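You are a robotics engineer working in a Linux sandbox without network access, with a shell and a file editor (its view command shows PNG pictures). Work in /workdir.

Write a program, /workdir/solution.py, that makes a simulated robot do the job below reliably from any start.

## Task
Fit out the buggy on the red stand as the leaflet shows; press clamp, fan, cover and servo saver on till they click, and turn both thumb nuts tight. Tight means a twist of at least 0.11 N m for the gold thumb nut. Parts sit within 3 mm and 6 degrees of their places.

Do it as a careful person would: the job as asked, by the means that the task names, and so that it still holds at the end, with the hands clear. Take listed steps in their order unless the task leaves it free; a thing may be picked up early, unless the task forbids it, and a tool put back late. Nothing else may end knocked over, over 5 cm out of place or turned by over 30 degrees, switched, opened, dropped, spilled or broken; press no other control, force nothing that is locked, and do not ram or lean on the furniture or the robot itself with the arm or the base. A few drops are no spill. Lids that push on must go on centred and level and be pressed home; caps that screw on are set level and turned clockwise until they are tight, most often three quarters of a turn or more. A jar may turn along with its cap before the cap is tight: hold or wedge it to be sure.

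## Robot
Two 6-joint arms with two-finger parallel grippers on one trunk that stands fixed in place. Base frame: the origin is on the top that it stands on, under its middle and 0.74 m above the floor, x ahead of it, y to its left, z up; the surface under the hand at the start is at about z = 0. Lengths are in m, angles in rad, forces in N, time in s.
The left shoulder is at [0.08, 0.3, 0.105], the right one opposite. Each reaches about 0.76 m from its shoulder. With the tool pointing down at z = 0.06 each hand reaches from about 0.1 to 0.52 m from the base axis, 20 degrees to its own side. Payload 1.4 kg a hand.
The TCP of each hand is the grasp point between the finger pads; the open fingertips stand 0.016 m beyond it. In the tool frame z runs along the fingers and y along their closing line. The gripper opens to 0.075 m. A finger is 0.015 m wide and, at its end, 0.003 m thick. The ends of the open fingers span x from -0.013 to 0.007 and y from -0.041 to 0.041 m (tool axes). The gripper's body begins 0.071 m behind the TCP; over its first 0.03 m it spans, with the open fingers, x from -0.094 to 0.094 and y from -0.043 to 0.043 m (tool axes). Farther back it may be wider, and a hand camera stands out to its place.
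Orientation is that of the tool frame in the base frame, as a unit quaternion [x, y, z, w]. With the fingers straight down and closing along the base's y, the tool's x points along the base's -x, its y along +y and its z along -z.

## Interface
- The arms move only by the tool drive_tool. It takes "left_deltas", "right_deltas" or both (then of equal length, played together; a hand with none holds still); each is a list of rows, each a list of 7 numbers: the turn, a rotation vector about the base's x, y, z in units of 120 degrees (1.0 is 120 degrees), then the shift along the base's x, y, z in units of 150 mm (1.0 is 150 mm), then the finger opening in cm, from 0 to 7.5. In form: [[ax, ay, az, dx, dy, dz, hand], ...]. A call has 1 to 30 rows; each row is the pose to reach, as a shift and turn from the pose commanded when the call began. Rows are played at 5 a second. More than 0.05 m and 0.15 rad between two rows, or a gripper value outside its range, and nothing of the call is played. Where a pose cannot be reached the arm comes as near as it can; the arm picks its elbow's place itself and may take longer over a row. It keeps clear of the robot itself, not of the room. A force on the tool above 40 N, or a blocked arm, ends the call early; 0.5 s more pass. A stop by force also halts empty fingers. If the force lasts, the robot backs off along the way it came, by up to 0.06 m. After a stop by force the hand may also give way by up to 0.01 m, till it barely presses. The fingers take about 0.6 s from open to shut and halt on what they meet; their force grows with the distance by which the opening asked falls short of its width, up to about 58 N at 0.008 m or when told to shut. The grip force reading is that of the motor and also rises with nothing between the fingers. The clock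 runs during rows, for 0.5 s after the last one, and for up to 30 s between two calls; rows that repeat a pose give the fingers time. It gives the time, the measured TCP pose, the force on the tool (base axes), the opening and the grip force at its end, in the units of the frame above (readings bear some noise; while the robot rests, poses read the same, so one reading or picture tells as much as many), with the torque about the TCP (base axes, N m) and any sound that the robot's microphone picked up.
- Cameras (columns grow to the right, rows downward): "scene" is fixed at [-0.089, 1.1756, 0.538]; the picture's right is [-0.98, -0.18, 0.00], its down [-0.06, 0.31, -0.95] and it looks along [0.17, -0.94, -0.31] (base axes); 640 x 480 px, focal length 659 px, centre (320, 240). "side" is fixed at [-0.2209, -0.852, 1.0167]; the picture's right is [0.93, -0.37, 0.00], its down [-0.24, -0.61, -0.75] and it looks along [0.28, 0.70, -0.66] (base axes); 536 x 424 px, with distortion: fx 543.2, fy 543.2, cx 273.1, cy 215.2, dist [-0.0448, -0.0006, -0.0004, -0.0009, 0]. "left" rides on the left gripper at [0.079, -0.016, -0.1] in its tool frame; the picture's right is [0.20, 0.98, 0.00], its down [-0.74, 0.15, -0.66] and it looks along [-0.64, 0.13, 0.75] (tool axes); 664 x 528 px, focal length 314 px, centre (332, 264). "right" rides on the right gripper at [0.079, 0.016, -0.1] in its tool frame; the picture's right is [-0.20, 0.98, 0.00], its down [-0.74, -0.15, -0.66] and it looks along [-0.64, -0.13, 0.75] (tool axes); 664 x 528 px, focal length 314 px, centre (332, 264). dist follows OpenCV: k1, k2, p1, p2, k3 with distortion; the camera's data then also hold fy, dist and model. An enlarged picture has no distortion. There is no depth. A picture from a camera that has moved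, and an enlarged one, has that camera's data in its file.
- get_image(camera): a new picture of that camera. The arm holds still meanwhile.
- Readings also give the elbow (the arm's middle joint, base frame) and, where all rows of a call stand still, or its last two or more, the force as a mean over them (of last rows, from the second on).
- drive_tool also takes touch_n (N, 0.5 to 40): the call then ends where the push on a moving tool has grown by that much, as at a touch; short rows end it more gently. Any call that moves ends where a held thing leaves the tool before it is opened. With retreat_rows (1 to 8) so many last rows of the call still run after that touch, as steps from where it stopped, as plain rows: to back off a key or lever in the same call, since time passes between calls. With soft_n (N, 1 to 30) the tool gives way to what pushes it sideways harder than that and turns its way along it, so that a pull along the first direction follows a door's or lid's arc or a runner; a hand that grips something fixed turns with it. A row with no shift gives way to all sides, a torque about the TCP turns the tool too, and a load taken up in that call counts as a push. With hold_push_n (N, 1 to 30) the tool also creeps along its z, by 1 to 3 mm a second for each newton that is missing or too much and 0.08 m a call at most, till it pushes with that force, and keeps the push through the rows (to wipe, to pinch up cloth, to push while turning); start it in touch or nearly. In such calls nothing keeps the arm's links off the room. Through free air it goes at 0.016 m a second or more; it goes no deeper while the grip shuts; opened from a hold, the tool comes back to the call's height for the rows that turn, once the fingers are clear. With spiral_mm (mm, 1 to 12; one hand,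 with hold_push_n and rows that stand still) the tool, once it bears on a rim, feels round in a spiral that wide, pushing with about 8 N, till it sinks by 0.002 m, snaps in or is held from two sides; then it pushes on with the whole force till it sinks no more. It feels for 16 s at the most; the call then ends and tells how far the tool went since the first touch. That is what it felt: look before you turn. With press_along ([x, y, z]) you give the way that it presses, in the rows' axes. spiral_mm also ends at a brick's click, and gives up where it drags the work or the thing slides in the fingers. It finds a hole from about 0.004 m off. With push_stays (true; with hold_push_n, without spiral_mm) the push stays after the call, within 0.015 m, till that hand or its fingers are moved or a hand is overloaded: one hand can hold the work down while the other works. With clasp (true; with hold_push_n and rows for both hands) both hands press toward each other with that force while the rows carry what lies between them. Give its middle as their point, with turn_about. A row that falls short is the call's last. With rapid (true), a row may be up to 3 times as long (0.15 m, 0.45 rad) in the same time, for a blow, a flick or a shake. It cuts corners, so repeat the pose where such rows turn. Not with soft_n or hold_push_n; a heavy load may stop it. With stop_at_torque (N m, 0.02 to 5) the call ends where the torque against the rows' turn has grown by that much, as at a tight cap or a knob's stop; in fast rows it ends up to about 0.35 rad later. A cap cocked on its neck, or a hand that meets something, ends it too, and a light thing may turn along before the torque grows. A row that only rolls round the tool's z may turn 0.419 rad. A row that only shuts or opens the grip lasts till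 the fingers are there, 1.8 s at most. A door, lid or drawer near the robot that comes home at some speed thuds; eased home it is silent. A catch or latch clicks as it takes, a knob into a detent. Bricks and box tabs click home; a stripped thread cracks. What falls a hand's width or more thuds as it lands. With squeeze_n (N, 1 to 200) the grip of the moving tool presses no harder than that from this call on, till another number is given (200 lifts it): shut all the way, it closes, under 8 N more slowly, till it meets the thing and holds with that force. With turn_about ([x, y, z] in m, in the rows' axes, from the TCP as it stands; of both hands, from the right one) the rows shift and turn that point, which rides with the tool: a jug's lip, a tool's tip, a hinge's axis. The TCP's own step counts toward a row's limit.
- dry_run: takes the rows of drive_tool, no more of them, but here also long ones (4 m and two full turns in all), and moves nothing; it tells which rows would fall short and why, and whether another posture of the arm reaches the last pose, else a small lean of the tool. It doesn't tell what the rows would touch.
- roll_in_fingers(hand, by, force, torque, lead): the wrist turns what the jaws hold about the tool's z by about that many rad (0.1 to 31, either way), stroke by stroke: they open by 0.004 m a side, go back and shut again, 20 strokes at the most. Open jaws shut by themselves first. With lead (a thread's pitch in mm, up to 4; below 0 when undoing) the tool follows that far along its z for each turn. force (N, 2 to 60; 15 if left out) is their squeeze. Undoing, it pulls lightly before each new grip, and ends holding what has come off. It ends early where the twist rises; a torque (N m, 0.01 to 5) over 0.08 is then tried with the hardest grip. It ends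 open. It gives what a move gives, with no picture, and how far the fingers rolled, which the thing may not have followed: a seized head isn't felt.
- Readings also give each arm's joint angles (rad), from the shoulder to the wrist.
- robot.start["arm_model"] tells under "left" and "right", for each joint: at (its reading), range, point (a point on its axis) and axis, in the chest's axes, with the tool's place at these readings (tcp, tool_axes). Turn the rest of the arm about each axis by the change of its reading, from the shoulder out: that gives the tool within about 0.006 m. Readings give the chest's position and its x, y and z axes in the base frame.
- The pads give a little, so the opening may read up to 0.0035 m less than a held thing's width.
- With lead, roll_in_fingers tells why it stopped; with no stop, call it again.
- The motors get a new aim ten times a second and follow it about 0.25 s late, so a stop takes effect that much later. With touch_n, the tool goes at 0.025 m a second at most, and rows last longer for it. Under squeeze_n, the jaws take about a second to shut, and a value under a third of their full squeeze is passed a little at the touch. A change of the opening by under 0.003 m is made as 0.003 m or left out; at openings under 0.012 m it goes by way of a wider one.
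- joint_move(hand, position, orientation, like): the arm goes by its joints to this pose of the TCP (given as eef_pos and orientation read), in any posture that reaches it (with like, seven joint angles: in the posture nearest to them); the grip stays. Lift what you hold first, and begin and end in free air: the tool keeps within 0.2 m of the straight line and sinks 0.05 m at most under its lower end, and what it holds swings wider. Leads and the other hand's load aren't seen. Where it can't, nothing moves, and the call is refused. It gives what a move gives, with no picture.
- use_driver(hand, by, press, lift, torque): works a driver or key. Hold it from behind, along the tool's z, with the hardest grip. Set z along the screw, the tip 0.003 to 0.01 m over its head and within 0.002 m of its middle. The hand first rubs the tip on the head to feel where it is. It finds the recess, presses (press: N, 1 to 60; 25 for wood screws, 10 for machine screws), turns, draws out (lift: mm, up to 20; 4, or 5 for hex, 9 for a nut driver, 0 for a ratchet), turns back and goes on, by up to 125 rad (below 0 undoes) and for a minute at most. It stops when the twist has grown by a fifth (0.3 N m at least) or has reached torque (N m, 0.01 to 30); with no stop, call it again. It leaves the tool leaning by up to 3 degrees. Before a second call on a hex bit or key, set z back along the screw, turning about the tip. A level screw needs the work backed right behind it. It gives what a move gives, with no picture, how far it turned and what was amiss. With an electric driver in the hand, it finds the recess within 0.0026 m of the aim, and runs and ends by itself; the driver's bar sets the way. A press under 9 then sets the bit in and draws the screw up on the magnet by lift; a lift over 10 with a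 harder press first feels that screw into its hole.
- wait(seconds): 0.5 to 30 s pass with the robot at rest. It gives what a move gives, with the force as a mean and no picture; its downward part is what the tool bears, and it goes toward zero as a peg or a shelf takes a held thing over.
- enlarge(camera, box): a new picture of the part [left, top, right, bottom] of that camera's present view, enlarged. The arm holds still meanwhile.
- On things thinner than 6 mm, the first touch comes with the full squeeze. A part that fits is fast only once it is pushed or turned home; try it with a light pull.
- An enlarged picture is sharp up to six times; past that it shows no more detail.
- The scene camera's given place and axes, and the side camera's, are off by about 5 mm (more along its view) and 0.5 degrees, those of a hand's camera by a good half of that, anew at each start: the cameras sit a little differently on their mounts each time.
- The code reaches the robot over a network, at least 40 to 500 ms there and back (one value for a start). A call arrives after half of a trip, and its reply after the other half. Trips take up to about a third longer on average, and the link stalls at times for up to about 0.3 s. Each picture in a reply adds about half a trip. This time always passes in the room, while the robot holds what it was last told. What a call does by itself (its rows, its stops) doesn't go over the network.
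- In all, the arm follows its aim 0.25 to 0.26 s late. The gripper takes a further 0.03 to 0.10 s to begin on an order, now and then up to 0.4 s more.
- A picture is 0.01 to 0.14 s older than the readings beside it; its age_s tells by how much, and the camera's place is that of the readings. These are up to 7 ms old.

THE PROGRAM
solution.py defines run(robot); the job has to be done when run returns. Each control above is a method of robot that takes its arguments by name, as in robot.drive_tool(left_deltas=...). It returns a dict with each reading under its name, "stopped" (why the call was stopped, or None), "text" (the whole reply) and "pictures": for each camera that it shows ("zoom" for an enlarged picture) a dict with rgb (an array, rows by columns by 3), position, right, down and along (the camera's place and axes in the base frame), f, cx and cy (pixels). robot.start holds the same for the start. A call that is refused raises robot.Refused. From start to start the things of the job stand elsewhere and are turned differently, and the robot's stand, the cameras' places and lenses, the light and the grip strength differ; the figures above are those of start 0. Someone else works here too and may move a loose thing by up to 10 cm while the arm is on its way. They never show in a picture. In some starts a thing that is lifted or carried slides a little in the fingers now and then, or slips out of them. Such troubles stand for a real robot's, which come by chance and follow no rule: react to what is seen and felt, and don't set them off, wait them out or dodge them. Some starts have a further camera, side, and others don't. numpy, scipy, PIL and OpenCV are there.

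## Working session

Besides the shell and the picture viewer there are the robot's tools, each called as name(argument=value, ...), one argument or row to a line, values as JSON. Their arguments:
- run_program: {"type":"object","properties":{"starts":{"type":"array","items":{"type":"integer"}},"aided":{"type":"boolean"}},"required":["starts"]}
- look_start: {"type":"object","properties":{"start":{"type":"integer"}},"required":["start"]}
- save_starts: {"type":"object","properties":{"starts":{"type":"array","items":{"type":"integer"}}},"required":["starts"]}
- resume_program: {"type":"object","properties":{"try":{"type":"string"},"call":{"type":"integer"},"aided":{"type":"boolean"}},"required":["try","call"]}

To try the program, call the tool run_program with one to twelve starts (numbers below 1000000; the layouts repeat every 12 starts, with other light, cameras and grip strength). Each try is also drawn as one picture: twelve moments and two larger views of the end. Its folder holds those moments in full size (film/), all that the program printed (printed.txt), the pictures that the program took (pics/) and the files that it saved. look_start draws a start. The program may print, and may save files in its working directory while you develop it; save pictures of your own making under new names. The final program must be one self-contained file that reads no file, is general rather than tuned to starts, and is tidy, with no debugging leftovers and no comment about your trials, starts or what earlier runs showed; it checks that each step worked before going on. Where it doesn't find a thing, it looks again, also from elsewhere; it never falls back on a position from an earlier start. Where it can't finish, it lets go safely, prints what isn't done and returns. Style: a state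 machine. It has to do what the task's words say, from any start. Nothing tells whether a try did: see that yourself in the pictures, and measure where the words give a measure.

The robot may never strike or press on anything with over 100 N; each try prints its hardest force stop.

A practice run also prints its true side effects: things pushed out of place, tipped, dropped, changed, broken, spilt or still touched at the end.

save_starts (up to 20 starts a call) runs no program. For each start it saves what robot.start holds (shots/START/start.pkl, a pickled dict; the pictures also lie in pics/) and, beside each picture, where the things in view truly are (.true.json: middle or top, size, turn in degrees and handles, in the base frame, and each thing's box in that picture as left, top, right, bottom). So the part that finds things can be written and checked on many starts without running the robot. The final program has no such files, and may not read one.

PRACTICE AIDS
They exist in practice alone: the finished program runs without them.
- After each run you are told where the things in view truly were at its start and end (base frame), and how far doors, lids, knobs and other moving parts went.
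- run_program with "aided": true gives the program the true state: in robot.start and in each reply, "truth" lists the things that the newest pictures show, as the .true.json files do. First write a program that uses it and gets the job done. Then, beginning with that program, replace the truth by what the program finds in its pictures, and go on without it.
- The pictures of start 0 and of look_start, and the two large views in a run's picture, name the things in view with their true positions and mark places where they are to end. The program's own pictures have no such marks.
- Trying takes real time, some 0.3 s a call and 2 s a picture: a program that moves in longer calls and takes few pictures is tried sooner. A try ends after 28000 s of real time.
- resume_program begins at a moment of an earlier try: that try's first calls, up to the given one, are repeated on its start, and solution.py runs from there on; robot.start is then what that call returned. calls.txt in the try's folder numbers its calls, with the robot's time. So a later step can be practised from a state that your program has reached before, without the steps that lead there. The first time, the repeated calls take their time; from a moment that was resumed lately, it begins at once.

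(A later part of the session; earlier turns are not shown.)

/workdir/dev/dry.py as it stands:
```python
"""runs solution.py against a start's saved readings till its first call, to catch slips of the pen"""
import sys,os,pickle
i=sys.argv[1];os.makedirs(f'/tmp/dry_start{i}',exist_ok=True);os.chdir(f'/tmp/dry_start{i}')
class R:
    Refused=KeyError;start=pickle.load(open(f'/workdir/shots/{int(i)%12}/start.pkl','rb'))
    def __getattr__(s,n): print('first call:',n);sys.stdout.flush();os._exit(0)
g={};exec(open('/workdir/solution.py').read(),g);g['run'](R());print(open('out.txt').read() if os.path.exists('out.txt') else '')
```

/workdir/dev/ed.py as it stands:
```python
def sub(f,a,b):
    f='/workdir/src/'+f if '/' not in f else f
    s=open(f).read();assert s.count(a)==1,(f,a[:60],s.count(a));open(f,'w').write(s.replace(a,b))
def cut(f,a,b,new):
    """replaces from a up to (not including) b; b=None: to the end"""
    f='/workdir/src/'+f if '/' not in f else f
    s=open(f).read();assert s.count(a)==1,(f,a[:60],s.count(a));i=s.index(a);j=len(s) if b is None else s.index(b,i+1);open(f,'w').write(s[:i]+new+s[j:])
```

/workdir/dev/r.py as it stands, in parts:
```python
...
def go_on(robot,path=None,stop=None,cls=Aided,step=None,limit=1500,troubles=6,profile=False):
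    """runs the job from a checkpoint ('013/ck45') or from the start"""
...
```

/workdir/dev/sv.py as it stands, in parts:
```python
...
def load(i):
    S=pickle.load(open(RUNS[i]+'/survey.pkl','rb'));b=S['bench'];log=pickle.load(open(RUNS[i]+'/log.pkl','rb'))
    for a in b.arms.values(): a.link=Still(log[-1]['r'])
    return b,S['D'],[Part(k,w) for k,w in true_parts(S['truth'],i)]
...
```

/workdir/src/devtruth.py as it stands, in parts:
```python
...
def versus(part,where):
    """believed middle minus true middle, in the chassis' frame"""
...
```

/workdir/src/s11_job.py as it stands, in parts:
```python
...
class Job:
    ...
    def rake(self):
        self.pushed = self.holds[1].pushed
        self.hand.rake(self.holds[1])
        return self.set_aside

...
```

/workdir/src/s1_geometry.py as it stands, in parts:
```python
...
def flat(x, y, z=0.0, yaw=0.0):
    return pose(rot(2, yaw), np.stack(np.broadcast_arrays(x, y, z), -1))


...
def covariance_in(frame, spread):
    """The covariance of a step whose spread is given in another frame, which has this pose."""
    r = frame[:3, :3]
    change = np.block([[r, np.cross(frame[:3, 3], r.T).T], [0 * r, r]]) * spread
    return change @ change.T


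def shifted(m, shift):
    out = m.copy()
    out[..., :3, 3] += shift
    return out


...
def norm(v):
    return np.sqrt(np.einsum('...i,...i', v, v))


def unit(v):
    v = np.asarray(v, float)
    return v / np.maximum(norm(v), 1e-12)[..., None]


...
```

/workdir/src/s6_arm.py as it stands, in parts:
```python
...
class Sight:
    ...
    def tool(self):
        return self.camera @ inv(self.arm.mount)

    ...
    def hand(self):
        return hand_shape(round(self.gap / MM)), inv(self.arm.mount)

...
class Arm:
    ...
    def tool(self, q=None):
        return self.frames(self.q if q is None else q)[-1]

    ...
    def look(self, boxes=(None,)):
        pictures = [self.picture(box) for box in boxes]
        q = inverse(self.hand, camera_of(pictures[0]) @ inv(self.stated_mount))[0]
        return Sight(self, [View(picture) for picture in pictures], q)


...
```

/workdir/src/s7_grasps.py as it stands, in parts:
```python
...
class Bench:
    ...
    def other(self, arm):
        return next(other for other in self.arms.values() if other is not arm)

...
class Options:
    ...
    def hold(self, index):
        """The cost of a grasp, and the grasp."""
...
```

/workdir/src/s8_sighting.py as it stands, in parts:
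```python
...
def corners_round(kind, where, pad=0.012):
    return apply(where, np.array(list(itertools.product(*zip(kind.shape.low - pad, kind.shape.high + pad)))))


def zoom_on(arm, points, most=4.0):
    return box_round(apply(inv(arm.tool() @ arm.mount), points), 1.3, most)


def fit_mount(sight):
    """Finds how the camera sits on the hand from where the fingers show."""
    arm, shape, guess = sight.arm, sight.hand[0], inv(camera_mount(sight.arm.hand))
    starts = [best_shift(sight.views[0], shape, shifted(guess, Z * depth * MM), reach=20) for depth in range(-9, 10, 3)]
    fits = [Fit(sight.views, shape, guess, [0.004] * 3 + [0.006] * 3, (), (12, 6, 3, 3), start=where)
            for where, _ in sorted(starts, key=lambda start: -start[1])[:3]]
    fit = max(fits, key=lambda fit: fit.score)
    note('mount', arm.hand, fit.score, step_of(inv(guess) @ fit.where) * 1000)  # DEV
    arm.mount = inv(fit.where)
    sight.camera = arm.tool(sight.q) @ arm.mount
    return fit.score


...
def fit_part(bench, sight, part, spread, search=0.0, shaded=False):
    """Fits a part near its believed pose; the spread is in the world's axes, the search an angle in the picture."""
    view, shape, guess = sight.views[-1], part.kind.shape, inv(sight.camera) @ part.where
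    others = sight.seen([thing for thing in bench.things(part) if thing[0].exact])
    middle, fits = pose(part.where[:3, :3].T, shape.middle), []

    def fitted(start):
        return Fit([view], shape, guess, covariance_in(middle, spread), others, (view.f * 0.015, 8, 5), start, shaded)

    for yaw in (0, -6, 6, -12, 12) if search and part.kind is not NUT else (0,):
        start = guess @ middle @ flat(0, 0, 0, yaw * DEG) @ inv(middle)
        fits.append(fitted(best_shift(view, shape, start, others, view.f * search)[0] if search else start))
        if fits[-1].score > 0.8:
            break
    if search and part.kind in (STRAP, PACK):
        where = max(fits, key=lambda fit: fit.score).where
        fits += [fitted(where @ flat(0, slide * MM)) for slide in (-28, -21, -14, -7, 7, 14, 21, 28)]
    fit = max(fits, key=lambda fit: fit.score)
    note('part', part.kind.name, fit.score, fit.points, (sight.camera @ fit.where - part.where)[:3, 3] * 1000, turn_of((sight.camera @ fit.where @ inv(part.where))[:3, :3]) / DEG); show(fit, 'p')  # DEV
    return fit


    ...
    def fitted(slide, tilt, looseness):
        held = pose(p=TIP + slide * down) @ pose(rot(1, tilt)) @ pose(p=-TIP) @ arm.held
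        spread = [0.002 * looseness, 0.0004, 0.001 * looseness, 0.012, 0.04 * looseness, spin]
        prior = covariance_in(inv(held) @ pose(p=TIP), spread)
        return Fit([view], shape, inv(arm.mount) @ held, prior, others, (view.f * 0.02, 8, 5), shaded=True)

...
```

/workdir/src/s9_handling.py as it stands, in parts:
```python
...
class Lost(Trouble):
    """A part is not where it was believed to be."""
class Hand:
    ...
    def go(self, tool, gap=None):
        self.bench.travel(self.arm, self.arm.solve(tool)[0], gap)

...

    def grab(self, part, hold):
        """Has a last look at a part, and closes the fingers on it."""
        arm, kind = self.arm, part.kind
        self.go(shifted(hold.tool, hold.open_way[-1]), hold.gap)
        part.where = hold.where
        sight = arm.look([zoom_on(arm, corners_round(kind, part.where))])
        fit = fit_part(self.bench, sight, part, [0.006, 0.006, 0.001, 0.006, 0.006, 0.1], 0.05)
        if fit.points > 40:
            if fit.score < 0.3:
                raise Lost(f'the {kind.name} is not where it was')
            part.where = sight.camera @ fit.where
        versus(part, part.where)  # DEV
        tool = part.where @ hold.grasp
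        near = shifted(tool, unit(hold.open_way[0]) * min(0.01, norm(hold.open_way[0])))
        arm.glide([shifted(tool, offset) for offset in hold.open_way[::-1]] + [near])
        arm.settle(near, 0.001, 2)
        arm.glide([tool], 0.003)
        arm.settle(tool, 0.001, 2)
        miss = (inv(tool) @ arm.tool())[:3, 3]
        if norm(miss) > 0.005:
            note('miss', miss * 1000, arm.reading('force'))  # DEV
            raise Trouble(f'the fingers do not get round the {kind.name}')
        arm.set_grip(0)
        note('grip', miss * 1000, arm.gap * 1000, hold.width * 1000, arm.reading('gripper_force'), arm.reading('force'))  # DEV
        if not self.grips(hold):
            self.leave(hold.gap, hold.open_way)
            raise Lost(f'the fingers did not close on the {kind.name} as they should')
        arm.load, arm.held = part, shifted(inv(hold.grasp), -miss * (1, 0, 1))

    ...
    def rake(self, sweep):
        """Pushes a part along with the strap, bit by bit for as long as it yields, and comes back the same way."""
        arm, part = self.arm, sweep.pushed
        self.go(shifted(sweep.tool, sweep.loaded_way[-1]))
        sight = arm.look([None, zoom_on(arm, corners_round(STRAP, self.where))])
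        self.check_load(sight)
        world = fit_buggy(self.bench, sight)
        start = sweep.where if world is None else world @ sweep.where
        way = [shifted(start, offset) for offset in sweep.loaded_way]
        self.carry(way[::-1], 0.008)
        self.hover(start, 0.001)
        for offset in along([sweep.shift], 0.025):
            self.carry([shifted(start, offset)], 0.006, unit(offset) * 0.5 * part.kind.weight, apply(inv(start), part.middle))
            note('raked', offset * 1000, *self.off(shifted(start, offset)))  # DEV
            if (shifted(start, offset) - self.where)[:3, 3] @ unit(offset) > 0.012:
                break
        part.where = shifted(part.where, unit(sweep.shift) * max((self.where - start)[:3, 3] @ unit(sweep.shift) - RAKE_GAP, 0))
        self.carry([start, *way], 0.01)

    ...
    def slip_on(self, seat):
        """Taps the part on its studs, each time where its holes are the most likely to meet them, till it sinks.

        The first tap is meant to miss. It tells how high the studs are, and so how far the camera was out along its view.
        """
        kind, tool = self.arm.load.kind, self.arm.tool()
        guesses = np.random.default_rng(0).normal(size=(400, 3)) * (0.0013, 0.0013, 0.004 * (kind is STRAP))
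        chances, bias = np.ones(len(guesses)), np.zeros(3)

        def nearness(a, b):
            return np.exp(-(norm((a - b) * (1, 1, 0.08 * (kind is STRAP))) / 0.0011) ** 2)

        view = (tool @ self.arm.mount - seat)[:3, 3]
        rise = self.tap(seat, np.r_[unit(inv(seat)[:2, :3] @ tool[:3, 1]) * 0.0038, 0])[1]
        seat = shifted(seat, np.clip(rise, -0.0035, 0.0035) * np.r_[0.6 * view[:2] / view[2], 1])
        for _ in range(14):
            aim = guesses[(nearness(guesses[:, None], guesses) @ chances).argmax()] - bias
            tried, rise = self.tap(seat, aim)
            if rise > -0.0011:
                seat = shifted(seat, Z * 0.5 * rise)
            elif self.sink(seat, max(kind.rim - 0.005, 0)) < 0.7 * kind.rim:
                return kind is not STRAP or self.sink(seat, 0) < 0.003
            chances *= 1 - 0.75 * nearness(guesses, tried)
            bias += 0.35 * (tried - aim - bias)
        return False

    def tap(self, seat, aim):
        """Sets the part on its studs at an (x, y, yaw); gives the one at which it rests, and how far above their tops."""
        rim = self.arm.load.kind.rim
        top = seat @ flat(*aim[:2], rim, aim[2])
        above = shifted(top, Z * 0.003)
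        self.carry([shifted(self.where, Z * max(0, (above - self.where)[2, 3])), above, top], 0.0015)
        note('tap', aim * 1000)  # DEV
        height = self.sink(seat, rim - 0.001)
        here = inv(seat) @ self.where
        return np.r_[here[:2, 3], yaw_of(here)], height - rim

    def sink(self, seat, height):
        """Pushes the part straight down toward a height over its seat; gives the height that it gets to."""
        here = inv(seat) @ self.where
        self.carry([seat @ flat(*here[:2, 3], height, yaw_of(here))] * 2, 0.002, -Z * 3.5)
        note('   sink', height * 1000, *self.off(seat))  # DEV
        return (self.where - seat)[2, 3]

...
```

```bash
cd /workdir; sed -n '/^1030 /,/^1112 /p' runs/038_start53/out.txt | cut -c1-130 | grep -v "^[0-9]* [0-9]*s tap" | head -48;  sed -n '/^1160 /,$p' runs/038_start53/out.txt | cut -c1-130 | grep -E "sink|MOVE|TROUBLE" | head -20; for s in 51 52 55; do grep -A22 "MOVE thumb" runs/038_start$s/out.txt | grep -E "sink|MOVE" | cut -c1-120; done
```

```text
1030 1667s CHECKPOINT choose 11
1030 1675s MOVE thumb nut left 24.9 12.0 > 1.16 12.0 seat 0 tip [0 0 6.0] w 20.0
1032 1677s part thumb nut 0.7 286 [-0.75 0.49 -0.71] [-0.05 0.03 -0.26]
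1032 1677s    truth thumb nut at [123.0 65.0 6.0] yaw -135.0 tilt 0 | error [-0.42 1.28 -0.71] -5.6
1036 1680s grip [0.41 -0.16 -1.69] 18.5 20.0 59.8 [0.7 -1 3.2]
1037 1681s lifted 18.5 [-1.3 0.3 -1] [-1.2 0.37 -2.04]
1038 1682s CHECKPOINT seat 11
1040 1687s load thumb nut 0.67 261 [-0.98 0.04 -0.13] [0.06 0.2 0.02]
1043 1690s load thumb nut 0.71 241 [-0.16 -0.08 0.15] [0.03 0.06 0.01]
1043 1691s buggy left 0.81 519 [-0.32 -1.31 -0.11 0.79 0.23 -4.6]
1043 1691s    truth thumb nut at [-35.0 79.0 92.0] yaw 67.0 tilt 1 | error [-0.77 0.31 -1.06] -7.0
1047 1695s    sink 7.0 [-2.84 1.25 7.4 0.16 -0.1 0.08] [-1.7 -0.7 3.6]
1049 1698s    sink 7.0 [0 1.62 6.8 0.48 0.21 0.09] [1.3 0 3.9]
1050 1699s    sink 3.0 [-0.03 1.98 6.6 0.04 -0.12 -0.22] [0.6 -1.5 6.9]
1052 1702s    sink 7.0 [0.99 -0.43 7.9 0.15 -0.06 -0.12] [0 0.9 6.4]
1054 1705s    sink 7.0 [-0.9 0.21 8.0 0.26 0.07 0.17] [0.2 0.3 6.1]
1056 1708s    sink 7.0 [0.55 -1.53 7.8 0.14 -0.05 0.04] [-1 0.6 7.6]
1058 1711s    sink 7.0 [-0.21 -0.08 7.8 0.12 -0.07 0.01] [0.1 -0.7 6.8]
1060 1713s    sink 7.0 [-0.07 -1.51 8.2 0.18 -0.05 -0.14] [1 0.3 6.6]
1062 1716s    sink 7.0 [-1.62 -1.04 7.9 0.15 -0.12 -0.19] [-1.7 0.6 6.1]
1064 1719s    sink 7.0 [-1.74 -0.4 8.3 0.18 -0.19 -0.01] [2.1 -0.2 4.8]
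1066 1722s    sink 7.0 [0.56 1.83 6.7 0.48 0.45 0.07] [0 1.2 4.0]
1067 1724s    sink 3.0 [0.53 2.05 6.4 0.22 -0.31 -0.05] [0.6 -0.7 6.2]
1069 1727s    sink 7.0 [0.39 1.32 6.9 0.19 0.37 0.09] [-0.4 0.1 4.7]
1071 1730s    sink 7.0 [0.3 1.76 7.0 0.07 0.19 -0.21] [1.3 0.2 5.5]
1073 1733s    sink 7.0 [1.48 1.6 8.8 0.12 0.14 0.18] [-0.7 0.6 2.5]
1075 1735s    sink 7.0 [0.36 1.78 6.6 0.12 -0.02 -0.09] [-0.7 -1.5 6.7]
1076 1736s    sink 3.0 [0.27 1.65 6.7 -0.03 -0.12 -0.39] [-0.8 -0.2 9.1]
1078 1740s    sink 7.0 [-0.7 0.81 7.4 0.58 0.02 0.34] [0 1 3.1]
1079 1741s pull [-0.97 -0.75 7.3 -0.24 0.35 -0.01] [-1.1 1 -1.5]
1082 1743s load thumb nut 0.7 245 [-0.02 0.01 -0.04] [0.11 -0.43 0.04]
1082 1743s buggy left 0.81 522 [0.03 0.38 0.11 0.74 0.18 -0.47]
1082 1743s    truth thumb nut at [-36.0 78.0 93.0] yaw 67.0 tilt 1 | error [-0.78 0.11 -1.02] -7.3
1084 1746s    sink 7.0 [-3.3 1.48 7.0 0.17 0.19 -0.01] [-0.5 -0.8 6.4]
1086 1748s    sink 7.0 [0.92 -0.16 7.2 0.29 0.25 -0.46] [-1.5 0.2 3.9]
1088 1751s    sink 7.0 [0.4 1.2 8.5 0.28 -0.15 0.15] [-0.6 -0.8 3.8]
1090 1753s    sink 7.0 [0.3 -0.62 7.0 0.48 -0.09 -0.08] [0 0.8 5.7]
1092 1756s    sink 7.0 [-1.67 -0.08 7.5 0.2 -0.2 0] [-2.3 -0.6 5.3]
1094 1759s    sink 7.0 [-1.32 -0.05 8.2 0.24 -0.07 0.05] [0.7 -1 4.8]
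1096 1762s    sink 7.0 [0.13 -0.61 7.7 0.1 -0.08 0.25] [-2.1 -0.3 5.7]
1098 1765s    sink 7.0 [-1.52 -0.09 8.3 0.01 0.05 -0.43] [1.1 0.2 5.5]
1100 1769s    sink 7.0 [-0.8 0.79 8.3 0.02 0.02 -0.24] [0.7 -0.6 7.8]
1102 1772s    sink 7.0 [-0.56 -1.02 8.5 0.15 -0.17 0.34] [-0.7 -0.1 6.5]
1104 1775s    sink 7.0 [-0.38 0.23 7.7 0.04 0.09 0.09] [1.1 -0.1 4.4]
1106 1778s    sink 7.0 [1.46 2.09 8.7 0.11 -0.02 0] [-0.9 -0.6 7.7]
1108 1781s    sink 7.0 [0.85 1.58 7.9 0.13 -0.1 -0.21] [0.8 -0.9 7.4]
1110 1784s    sink 7.0 [-0.19 0.01 7.3 0.64 0.21 0.34] [-0.4 -0.1 6.3]
1112 1787s    sink 7.0 [0.07 -1.65 8.2 0.2 -0.08 -0.36] [0.4 0.8 5.7]
796 1237s MOVE thumb nut right 0.26 12.0 > 0.79 12.0 seat 0 tip [0 0 4.0] w 20.0
817 1257s    sink 7.0 [-4.9 -1.02 7.3 -0.17 0.13 0.22] [2.1 1.9 4.6]
819 1260s    sink 7.0 [-1.77 -1.82 8.0 0.08 0.17 -0.12] [0.4 1.5 3.9]
821 1263s    sink 7.0 [-2.1 -0.6 7.9 0.11 -0.2 0.38] [0.3 0.2 3.4]
823 1265s    sink 7.0 [-1.11 -0.27 7.9 0.04 -0.11 0.06] [-0.7 -0.5 2.8]
825 1267s    sink 7.0 [0.96 1 6.6 -0.14 0.23 -0.12] [0.3 1.3 2.5]
826 1268s    sink 3.0 [0.28 1.59 3.7 -0.01 0.25 0] [0.6 0.6 3.9]
908 1407s MOVE thumb nut right 0.08 0 > 0 0 [-150.0 -35.0 0] 0 tip [0 0 4.0] w 20.0
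930 1428s MOVE thumb nut left 0 0 > 0.04 0 seat 0 tip [0 0 4.0] w 20.0
957 1457s MOVE thumb nut left 0 0 > 0 0 seat 0 tip [0 0 4.0] w 20.0
978 1475s    sink 7.0 [-3.7 1.5 7.9 0.24 -0.17 -0.16] [0.1 0 5.1]
980 1477s    sink 7.0 [-1.46 0.21 7.9 0.13 -0.01 -0.17] [1.4 -0.6 3.0]
982 1480s    sink 7.0 [-0.02 1.33 5.3 0.69 -0.11 0.2] [-0.6 0.4 1.1]
983 1481s    sink 3.0 [0.51 1.82 3.8 0.41 -0.05 0.44] [2.9 -1.5 4.4]
938 1474s MOVE thumb nut right 0 0 > 0 0 seat 0 tip [0 0 4.0] w 20.0
957 1493s    sink 7.0 [-3.7 0.05 7.7 0.06 0.08 0.27] [1.2 3.3 5.6]
959 1496s    sink 7.0 [1.22 0.29 3.7 -0.08 0.03 -0.16] [0 -0.2 4.3]
960 1497s    sink 3.0 [1.25 0.45 3.7 -0.04 0.04 -0.17] [1.4 1.6 4.2]
1030 1655s MOVE thumb nut left 0.68 12.0 > 0.79 12.0 seat 0 tip [0 0 4.0] w 20.0
1052 1680s    sink 7.0 [-0.44 -2.84 7.3 -0.21 0 -0.08] [-0.3 0.5 6.8]
1054 1682s    sink 7.0 [-1.62 2.03 7.8 -0.09 0.05 0.05] [-0.1 -0.2 7.9]
1056 1685s    sink 7.0 [-1.02 0.37 3.8 -0.06 0.1 -0.05] [0.5 1.4 4.2]
1057 1686s    sink 3.0 [-1.17 -0.06 3.6 0.02 -0.21 -0.27] [0.7 -0.8 7.2]
705 1197s MOVE thumb nut left 0 0 > 0 0 seat 0 tip [0 0 4.0] w 20.0
727 1211s    sink 7.0 [-3.8 0.76 7.1 0.14 0.02 0.08] [-2.3 -0.2 5.9]
729 1213s    sink 7.0 [0.35 -0.39 7.3 0.23 0.03 -0.37] [0.6 2.6 3.5]
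731 1215s    sink 7.0 [-0.83 0.42 7.2 0.28 0.03 -0.16] [0.5 0.8 1.4]
733 1217s    sink 7.0 [-0.57 1.95 4.7 0.44 0.42 0.13] [1.1 0 2.5]
734 1218s    sink 3.0 [-0.47 1.97 4.6 0.33 -0 0.05] [2.4 -1.8 3.7]
809 1359s MOVE thumb nut left 2.56 30.0 > 1.35 30.0 [-25.0 240.0 0] 0 tip [0 0 6.0] w 20.0
829 1376s MOVE thumb nut left 0 0 > 0 0 seat 0 tip [0 0 4.0] w 20.0
848 1390s    sink 7.0 [-4.2 0.62 7.9 0.06 0.01 0.01] [0.8 -0.2 5.1]
850 1392s    sink 7.0 [0.06 -0.17 6.9 0.01 0.12 -0.05] [0.4 2.7 4.7]
852 1394s    sink 7.0 [-0.16 1.98 5.8 0.34 -0.12 -0.01] [-0.5 -0.5 1.4]
853 1395s    sink 3.0 [-0.47 2.51 4.2 0.17 0.24 0.12] [-0.3 -0.7 7.9]
```

```bash
cd /workdir; grep -n "MOVE strap" -A14 runs/038_start50/out.txt | cut -c1-150 | sed -n 1,75p | grep -v CHECK; grep -n "class Fit" -A62 src/s4_vision.py
```

```text
315:342 703s MOVE strap right 0 0 > 0 0 [-225.0 -185.0 0] 0 tip [0 0 6.0] w 11.5
316-345 709s part strap 0.96 474 [-0.44 -1.71 -0.82] [-0.01 -0.11 -0.24]
317-345 709s    truth strap at [-35.0 -282.0 7.0] yaw 73.0 tilt 0 | error [0.88 0.03 -0.82] 0.16
318-352 712s grip [0.41 -0.16 0.07] 10.9 11.5 58.8 [-0.1 -0.7 0.8]
319-353 714s lifted 10.9 [-0.6 -0.2 -1.9] [0.39 0.75 0.88]
320-355 717s load strap 0.96 352 [-0.85 -0.17 0.28] [0.28 -0.35 -0.11]
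321-361 721s put down [-0.51 -1.91 -1.29 -0.3 0.11 -0.62] [-0.5 -0.7 7.3]
323-365 729s rake fan [25.8 144.3 5.6] 4.6
324:365 729s MOVE strap left 0.85 12.0 > 3.8 12.0 [-5.5 208.3 3.0] [141.0 0 0] tip [0 -13.0 7.1] w 11.5
325-368 736s part strap 0.96 567 [14.9 4.7 0.09] [-0 -0.04 -0.14]
326-368 736s    truth strap at [-200.0 -176.0 7.0] yaw 99.0 tilt 0 | error [-10.6 -6.2 0.09] 0.24
327-373 738s grip [0.28 -0.29 0.57] 0 11.5 42.4 [0.3 0.8 0.4]
328-376 739s TROUBLE the fingers did not close on the strap as they should
329-380 744s buggy left 0.78 321 [0.34 -0.84 0.03 -8.2 3.7 2.58]
330-380 745s part strap 0.7 363 [-0.05 -1.05 -0.21] [0.03 0.01 1.6]
331-380 745s    cand strap 0.75 0.7 363 FALSE
332-380 745s part strap 0.68 370 [0.64 -1.15 -0.2] [0.02 0.01 2.35]
333-380 745s    cand strap 0.71 0.68 370 FALSE
334-380 745s identified 0.6 strap
336-381 757s rake fan [25.8 144.3 5.6] 5.6
337:381 757s MOVE strap left 1.81 12.0 > 3.8 12.0 [-5.5 208.3 3.0] [141.0 0 0] tip [0 -13.0 7.1] w 11.5
338-383 764s part strap 0.7 603 [2.08 0.3 0.04] [-0 -0.03 0.32]
339-383 764s    truth strap at [-142.0 -152.0 7.0] yaw 100.0 tilt 0 | error [-33.1 -5.9 0.04] -0.22
340-390 768s grip [0.51 -1.71 0.38] 10.7 11.5 57.7 [0.4 1.1 -0.7]
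341-391 770s lifted 10.7 [0.8 0.9 -2.9] [0.8 -4.1 -5.1]
342-392 781s    HEARD None stopped in row 30 (left hand): the held thing left the tool; the commanded pose is now the measured one
343-393 782s TROUBLE the left arm stopped: stopped in row 30 (left hand): the held thing left the tool; the commanded pose is now the measured one
344-397 786s buggy left 0.41 453 [-0.92 0.59 -1.16 5.0 -2.53 -12.3]
345-397 789s part strap 0.61 436 [1.25 0.95 0.02] [-0.02 0 17.1]
346-397 789s    cand strap 0.53 0.61 436 TRUE [7.0 -16.6] 4
347-397 791s part strap 0.66 386 [2.41 0.65 -0.02] [-0.02 -0.01 -20.1]
348-397 791s    cand strap 0.51 0.66 386 FALSE
349-397 791s identified 0.47 strap
350-400 795s buggy left 0.35 354 [0.67 3.2 -1.75 6.0 -8.8 -15.5]
351-400 796s part fan 0.35 305 [0.47 2.35 -0.31] [0 0.01 -5.8]
288:class Fit:
289-    """The pose of a shape in a camera that best explains the edges in some pictures, given a guess and its spread."""
290-
291-    def __init__(self, views, shape, guess, spread, others=(), reaches=(10, 5, 3), start=None, shaded=False):
292-        prior = np.diag(1 / np.square(spread)) if np.ndim(spread) == 1 else np.linalg.inv(spread)
293-        self.where = guess if start is None else start
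294-        self.information, self.score, self.points, self.matches = np.zeros((6, 6)), 0.0, 0, []
295-        finest = max(v.f for v in views)
296-        for reach in reaches:
297-            found = []
298-            for view in views:
299-                outline = Outline(view, shape, self.where, others)
300-                if len(outline.points):
301-                    span = max(3.0, reach * view.f / finest)
302-                    step = max(1.0, span / 14)
303-                    found.append((outline, span, *outline.candidates(int(span / step) + 1, step, shaded)))
304-            if not found:
305-                self.score = 0.0
306-                return
307-            for narrow in (0.6, 0.4, 0.25, 0.2):
308-                self.refine(found, narrow, guess, prior)
309-
310-    def refine(self, found, narrow, guess, prior):
311-        information, pull, self.matches, good, total = np.zeros((6, 6)), np.zeros(6), [], 0.0, 0.0
312-        for outline, span, strength, offset in found:
313-            width = max(0.8, narrow * span)
314-            miss = offset - outline.offsets(self.where)[:, None]
315-            value = strength ** 2 * np.exp(-0.5 * (miss / width) ** 2)
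316-            best = value.argmax(1)[:, None]
317-            weight, miss = np.take_along_axis(value, best, 1)[:, 0], np.take_along_axis(miss, best, 1)[:, 0]
318-            slopes = outline.slopes(self.where)
319-            share = weight * min(1.0, outline.spacing / 12) / (1.2 * width) ** 2
320-            information += slopes.T @ (slopes * share[:, None])
321-            pull += slopes.T @ (share * miss)
322-            counts = np.where(outline.plain, 0.2, 1.0) * outline.spacing / outline.view.f
323-            good += (counts * np.minimum(1, weight / 0.25)).sum()
324-            total += counts.sum()
325-            self.matches.append((outline, miss, weight))
326-        step = np.linalg.solve(information + prior, pull - prior @ step_of(inv(guess) @ self.where))
327-        self.where = self.where @ nudge(step)
328-        self.information, self.score = information, good / total
329-        self.points = sum(len(outline.points) for outline, *_ in found)
330-
331-
332-def best_shift(view, shape, where, others=(), reach=40):
333-    """Turns a camera's guess of a shape's pose by the shift of its outline that meets the most edges."""
334-    outline = Outline(view, shape, where, others, 300)
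335-    use = ~outline.plain
336-    if use.sum() < 12:
337-        return where, 0.0
338-    step = max(1.0, reach / 24)
339-    n = int(reach / step)
340-    shifts = np.stack(np.meshgrid(*[np.arange(-n, n + 1) * step] * 2), -1).reshape(-1, 2)
341-    smooth = cv2.GaussianBlur(features(view.rgb), (0, 0), 0.7 * step)
342-    slope = np.dstack([cv2.Sobel(smooth, cv2.CV_32F, 1, 0), cv2.Sobel(smooth, cv2.CV_32F, 0, 1)]) * step / 4
343-    at = np.rint(outline.pixels[use, None] + shifts).astype(int)
344-    inside = view.inside(at)
345-    at = np.clip(at, 0, view.size - 1)
346-    expected = unit(outline.contrast[use] * (0.6, 1.5, 1.5)) * (1, 1.5, 1.5)
347-    pattern = np.float32(np.hstack([expected * outline.across[use, :1], expected * outline.across[use, 1:]]))
348-    value = np.einsum('ijk,ik->ij', slope[at[..., 1], at[..., 0]], pattern)
349-    score = (value / (np.abs(value) + 0.12) * inside).mean(0)
350-    middle = outline.pixels[use].mean(0)
```

```bash
cd /workdir/dev; nproc; python - <<'E'
from ed import *
cut('s9_handling.py',"        kind, tool = self.arm.load.kind, self.arm.tool()\n        guesses","    def tap(self",'''        kind, tool = self.arm.load.kind, self.arm.tool()
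        guesses = self.bench.random.standard_t(5, (700, 3)) * (0.0013, 0.0013, 0.004 * (kind is STRAP))
        chances, bias = np.ones(len(guesses)), np.zeros(3)

        def nearness(aim):
            return np.exp(-(norm((guesses - aim) * (1, 1, 0.08 * (kind is STRAP))) / 0.0011) ** 2)

        view, neighbours = (tool @ self.arm.mount - seat)[:3, 3], nearness(guesses[:, None])
        rise = self.tap(seat, np.r_[unit(inv(seat)[:2, :3] @ tool[:3, 1]) * 0.0038, 0])[1]
        seat = shifted(seat, np.clip(rise, -0.0035, 0.0035) * np.r_[0.6 * view[:2] / view[2], 1])
        for _ in range(18):
            aim = guesses[(neighbours @ chances).argmax()] - bias
            tried, rise = self.tap(seat, aim)
            if rise > -0.0009:
                seat = shifted(seat, Z * 0.5 * rise)
                chances *= 1 - 0.75 * nearness(tried)
            elif self.sink(seat, max(kind.rim - 0.005, 0)) < 0.7 * kind.rim:
                return kind is not STRAP or self.sink(seat, 0) < 0.003
            else:
                chances *= 0.2 + nearness(tried) ** 0.4 * (1 - 0.7 * nearness(tried) ** 3)
            bias += 0.35 * (tried - aim - bias)
        return False

''')
sub('s9_handling.py','''        The first tap is meant to miss. It tells how high the studs are, and so how far the camera was out along its view.
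''','''        The first tap is meant to miss. It tells how high the studs are, and so how far the camera was out along its view.
        Where the part sinks only a little, it is on the edge of a hole, and the next taps stay close by.
''')
cut('s9_handling.py',"        part.where = hold.where\n        sight = arm.look([zoom_on","        versus(part, part.where)  # DEV\n        tool = part.where @ hold.grasp",'''        self.look_again(part, hold.where)
''')
sub('s9_handling.py','''    def grab(self, part, hold):
        """Has a last look at a part, and closes the fingers on it."""
''','''    def look_again(self, part, where):
        """Has a last look at a part, and one more for as long as it is not quite where it was."""
        arm, part.where = self.arm, where
        for _ in range(3):
            sight, before = arm.look([zoom_on(arm, corners_round(part.kind, part.where))]), part.middle
            fit = fit_part(self.bench, sight, part, [0.006, 0.006, 0.001, 0.006, 0.006, 0.1], 0.05)
            if fit.points < 40:
                return
            part.where = sight.camera @ fit.where if fit.score > 0.3 else part.where
            if fit.score <= 0.3 or norm((part.where - where)[:3, 3]) > 0.02:
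                break
            if norm(part.middle - before) < 0.006:
                return
        raise Lost(f'the {part.kind.name} is not where it was')

    def grab(self, part, hold):
        """Closes the fingers on a part."""
''')
sub('s9_handling.py','''        self.go(shifted(sweep.tool, sweep.loaded_way[-1]))
        sight = arm.look([None, zoom_on(arm, corners_round(STRAP''','''        sight = arm.look([None, zoom_on(arm, corners_round(STRAP''')
sub('s11_job.py','''        self.pushed = self.holds[1].pushed
        self.hand.rake(self.holds[1])
''','''        sweep = self.holds[1]
        self.hand.go(shifted(sweep.tool, sweep.loaded_way[-1]))
        self.pushed = sweep.pushed
        self.hand.rake(sweep)
''')
sub('s8_sighting.py','''    def fitted(start):
        return Fit([view], shape, guess, covariance_in(middle, spread), others, (view.f * 0.015, 8, 5), start, shaded)
''','''    def fitted(start, near=guess):
        return Fit([view], shape, near, covariance_in(middle, spread), others, (view.f * 0.015, 8, 5), start, shaded)
''')
sub('s8_sighting.py','''    if search and part.kind in (STRAP, PACK):
        where = max(fits, key=lambda fit: fit.score).where
        fits += [fitted(where @ flat(0, slide * MM)) for slide in (-28, -21, -14, -7, 7, 14, 21, 28)]
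    fit = max(fits, key=lambda fit: fit.score)
''','''    fit = max(fits, key=lambda fit: fit.score)
    if search and part.kind in (STRAP, PACK):
        slides = np.arange(0.007, 0.03 if fit.score > 0.85 else 0.075, 0.007)
        fits += [fitted(start, start) for start in fit.where @ flat(0, np.r_[slides, -slides])]
        fit = max(fits, key=lambda other: other.score + 0.01 * (other is fit))
''')
E
cd ..; cat > solution.py <<'E'
import sys;sys.path.insert(0,'/workdir/dev')
from r import *
def run(robot): go_on(robot,limit=3300,troubles=10)
E
python dev/dry.py 1 2>&1 | tail -5
```

```text
2
first call: drive_tool
```

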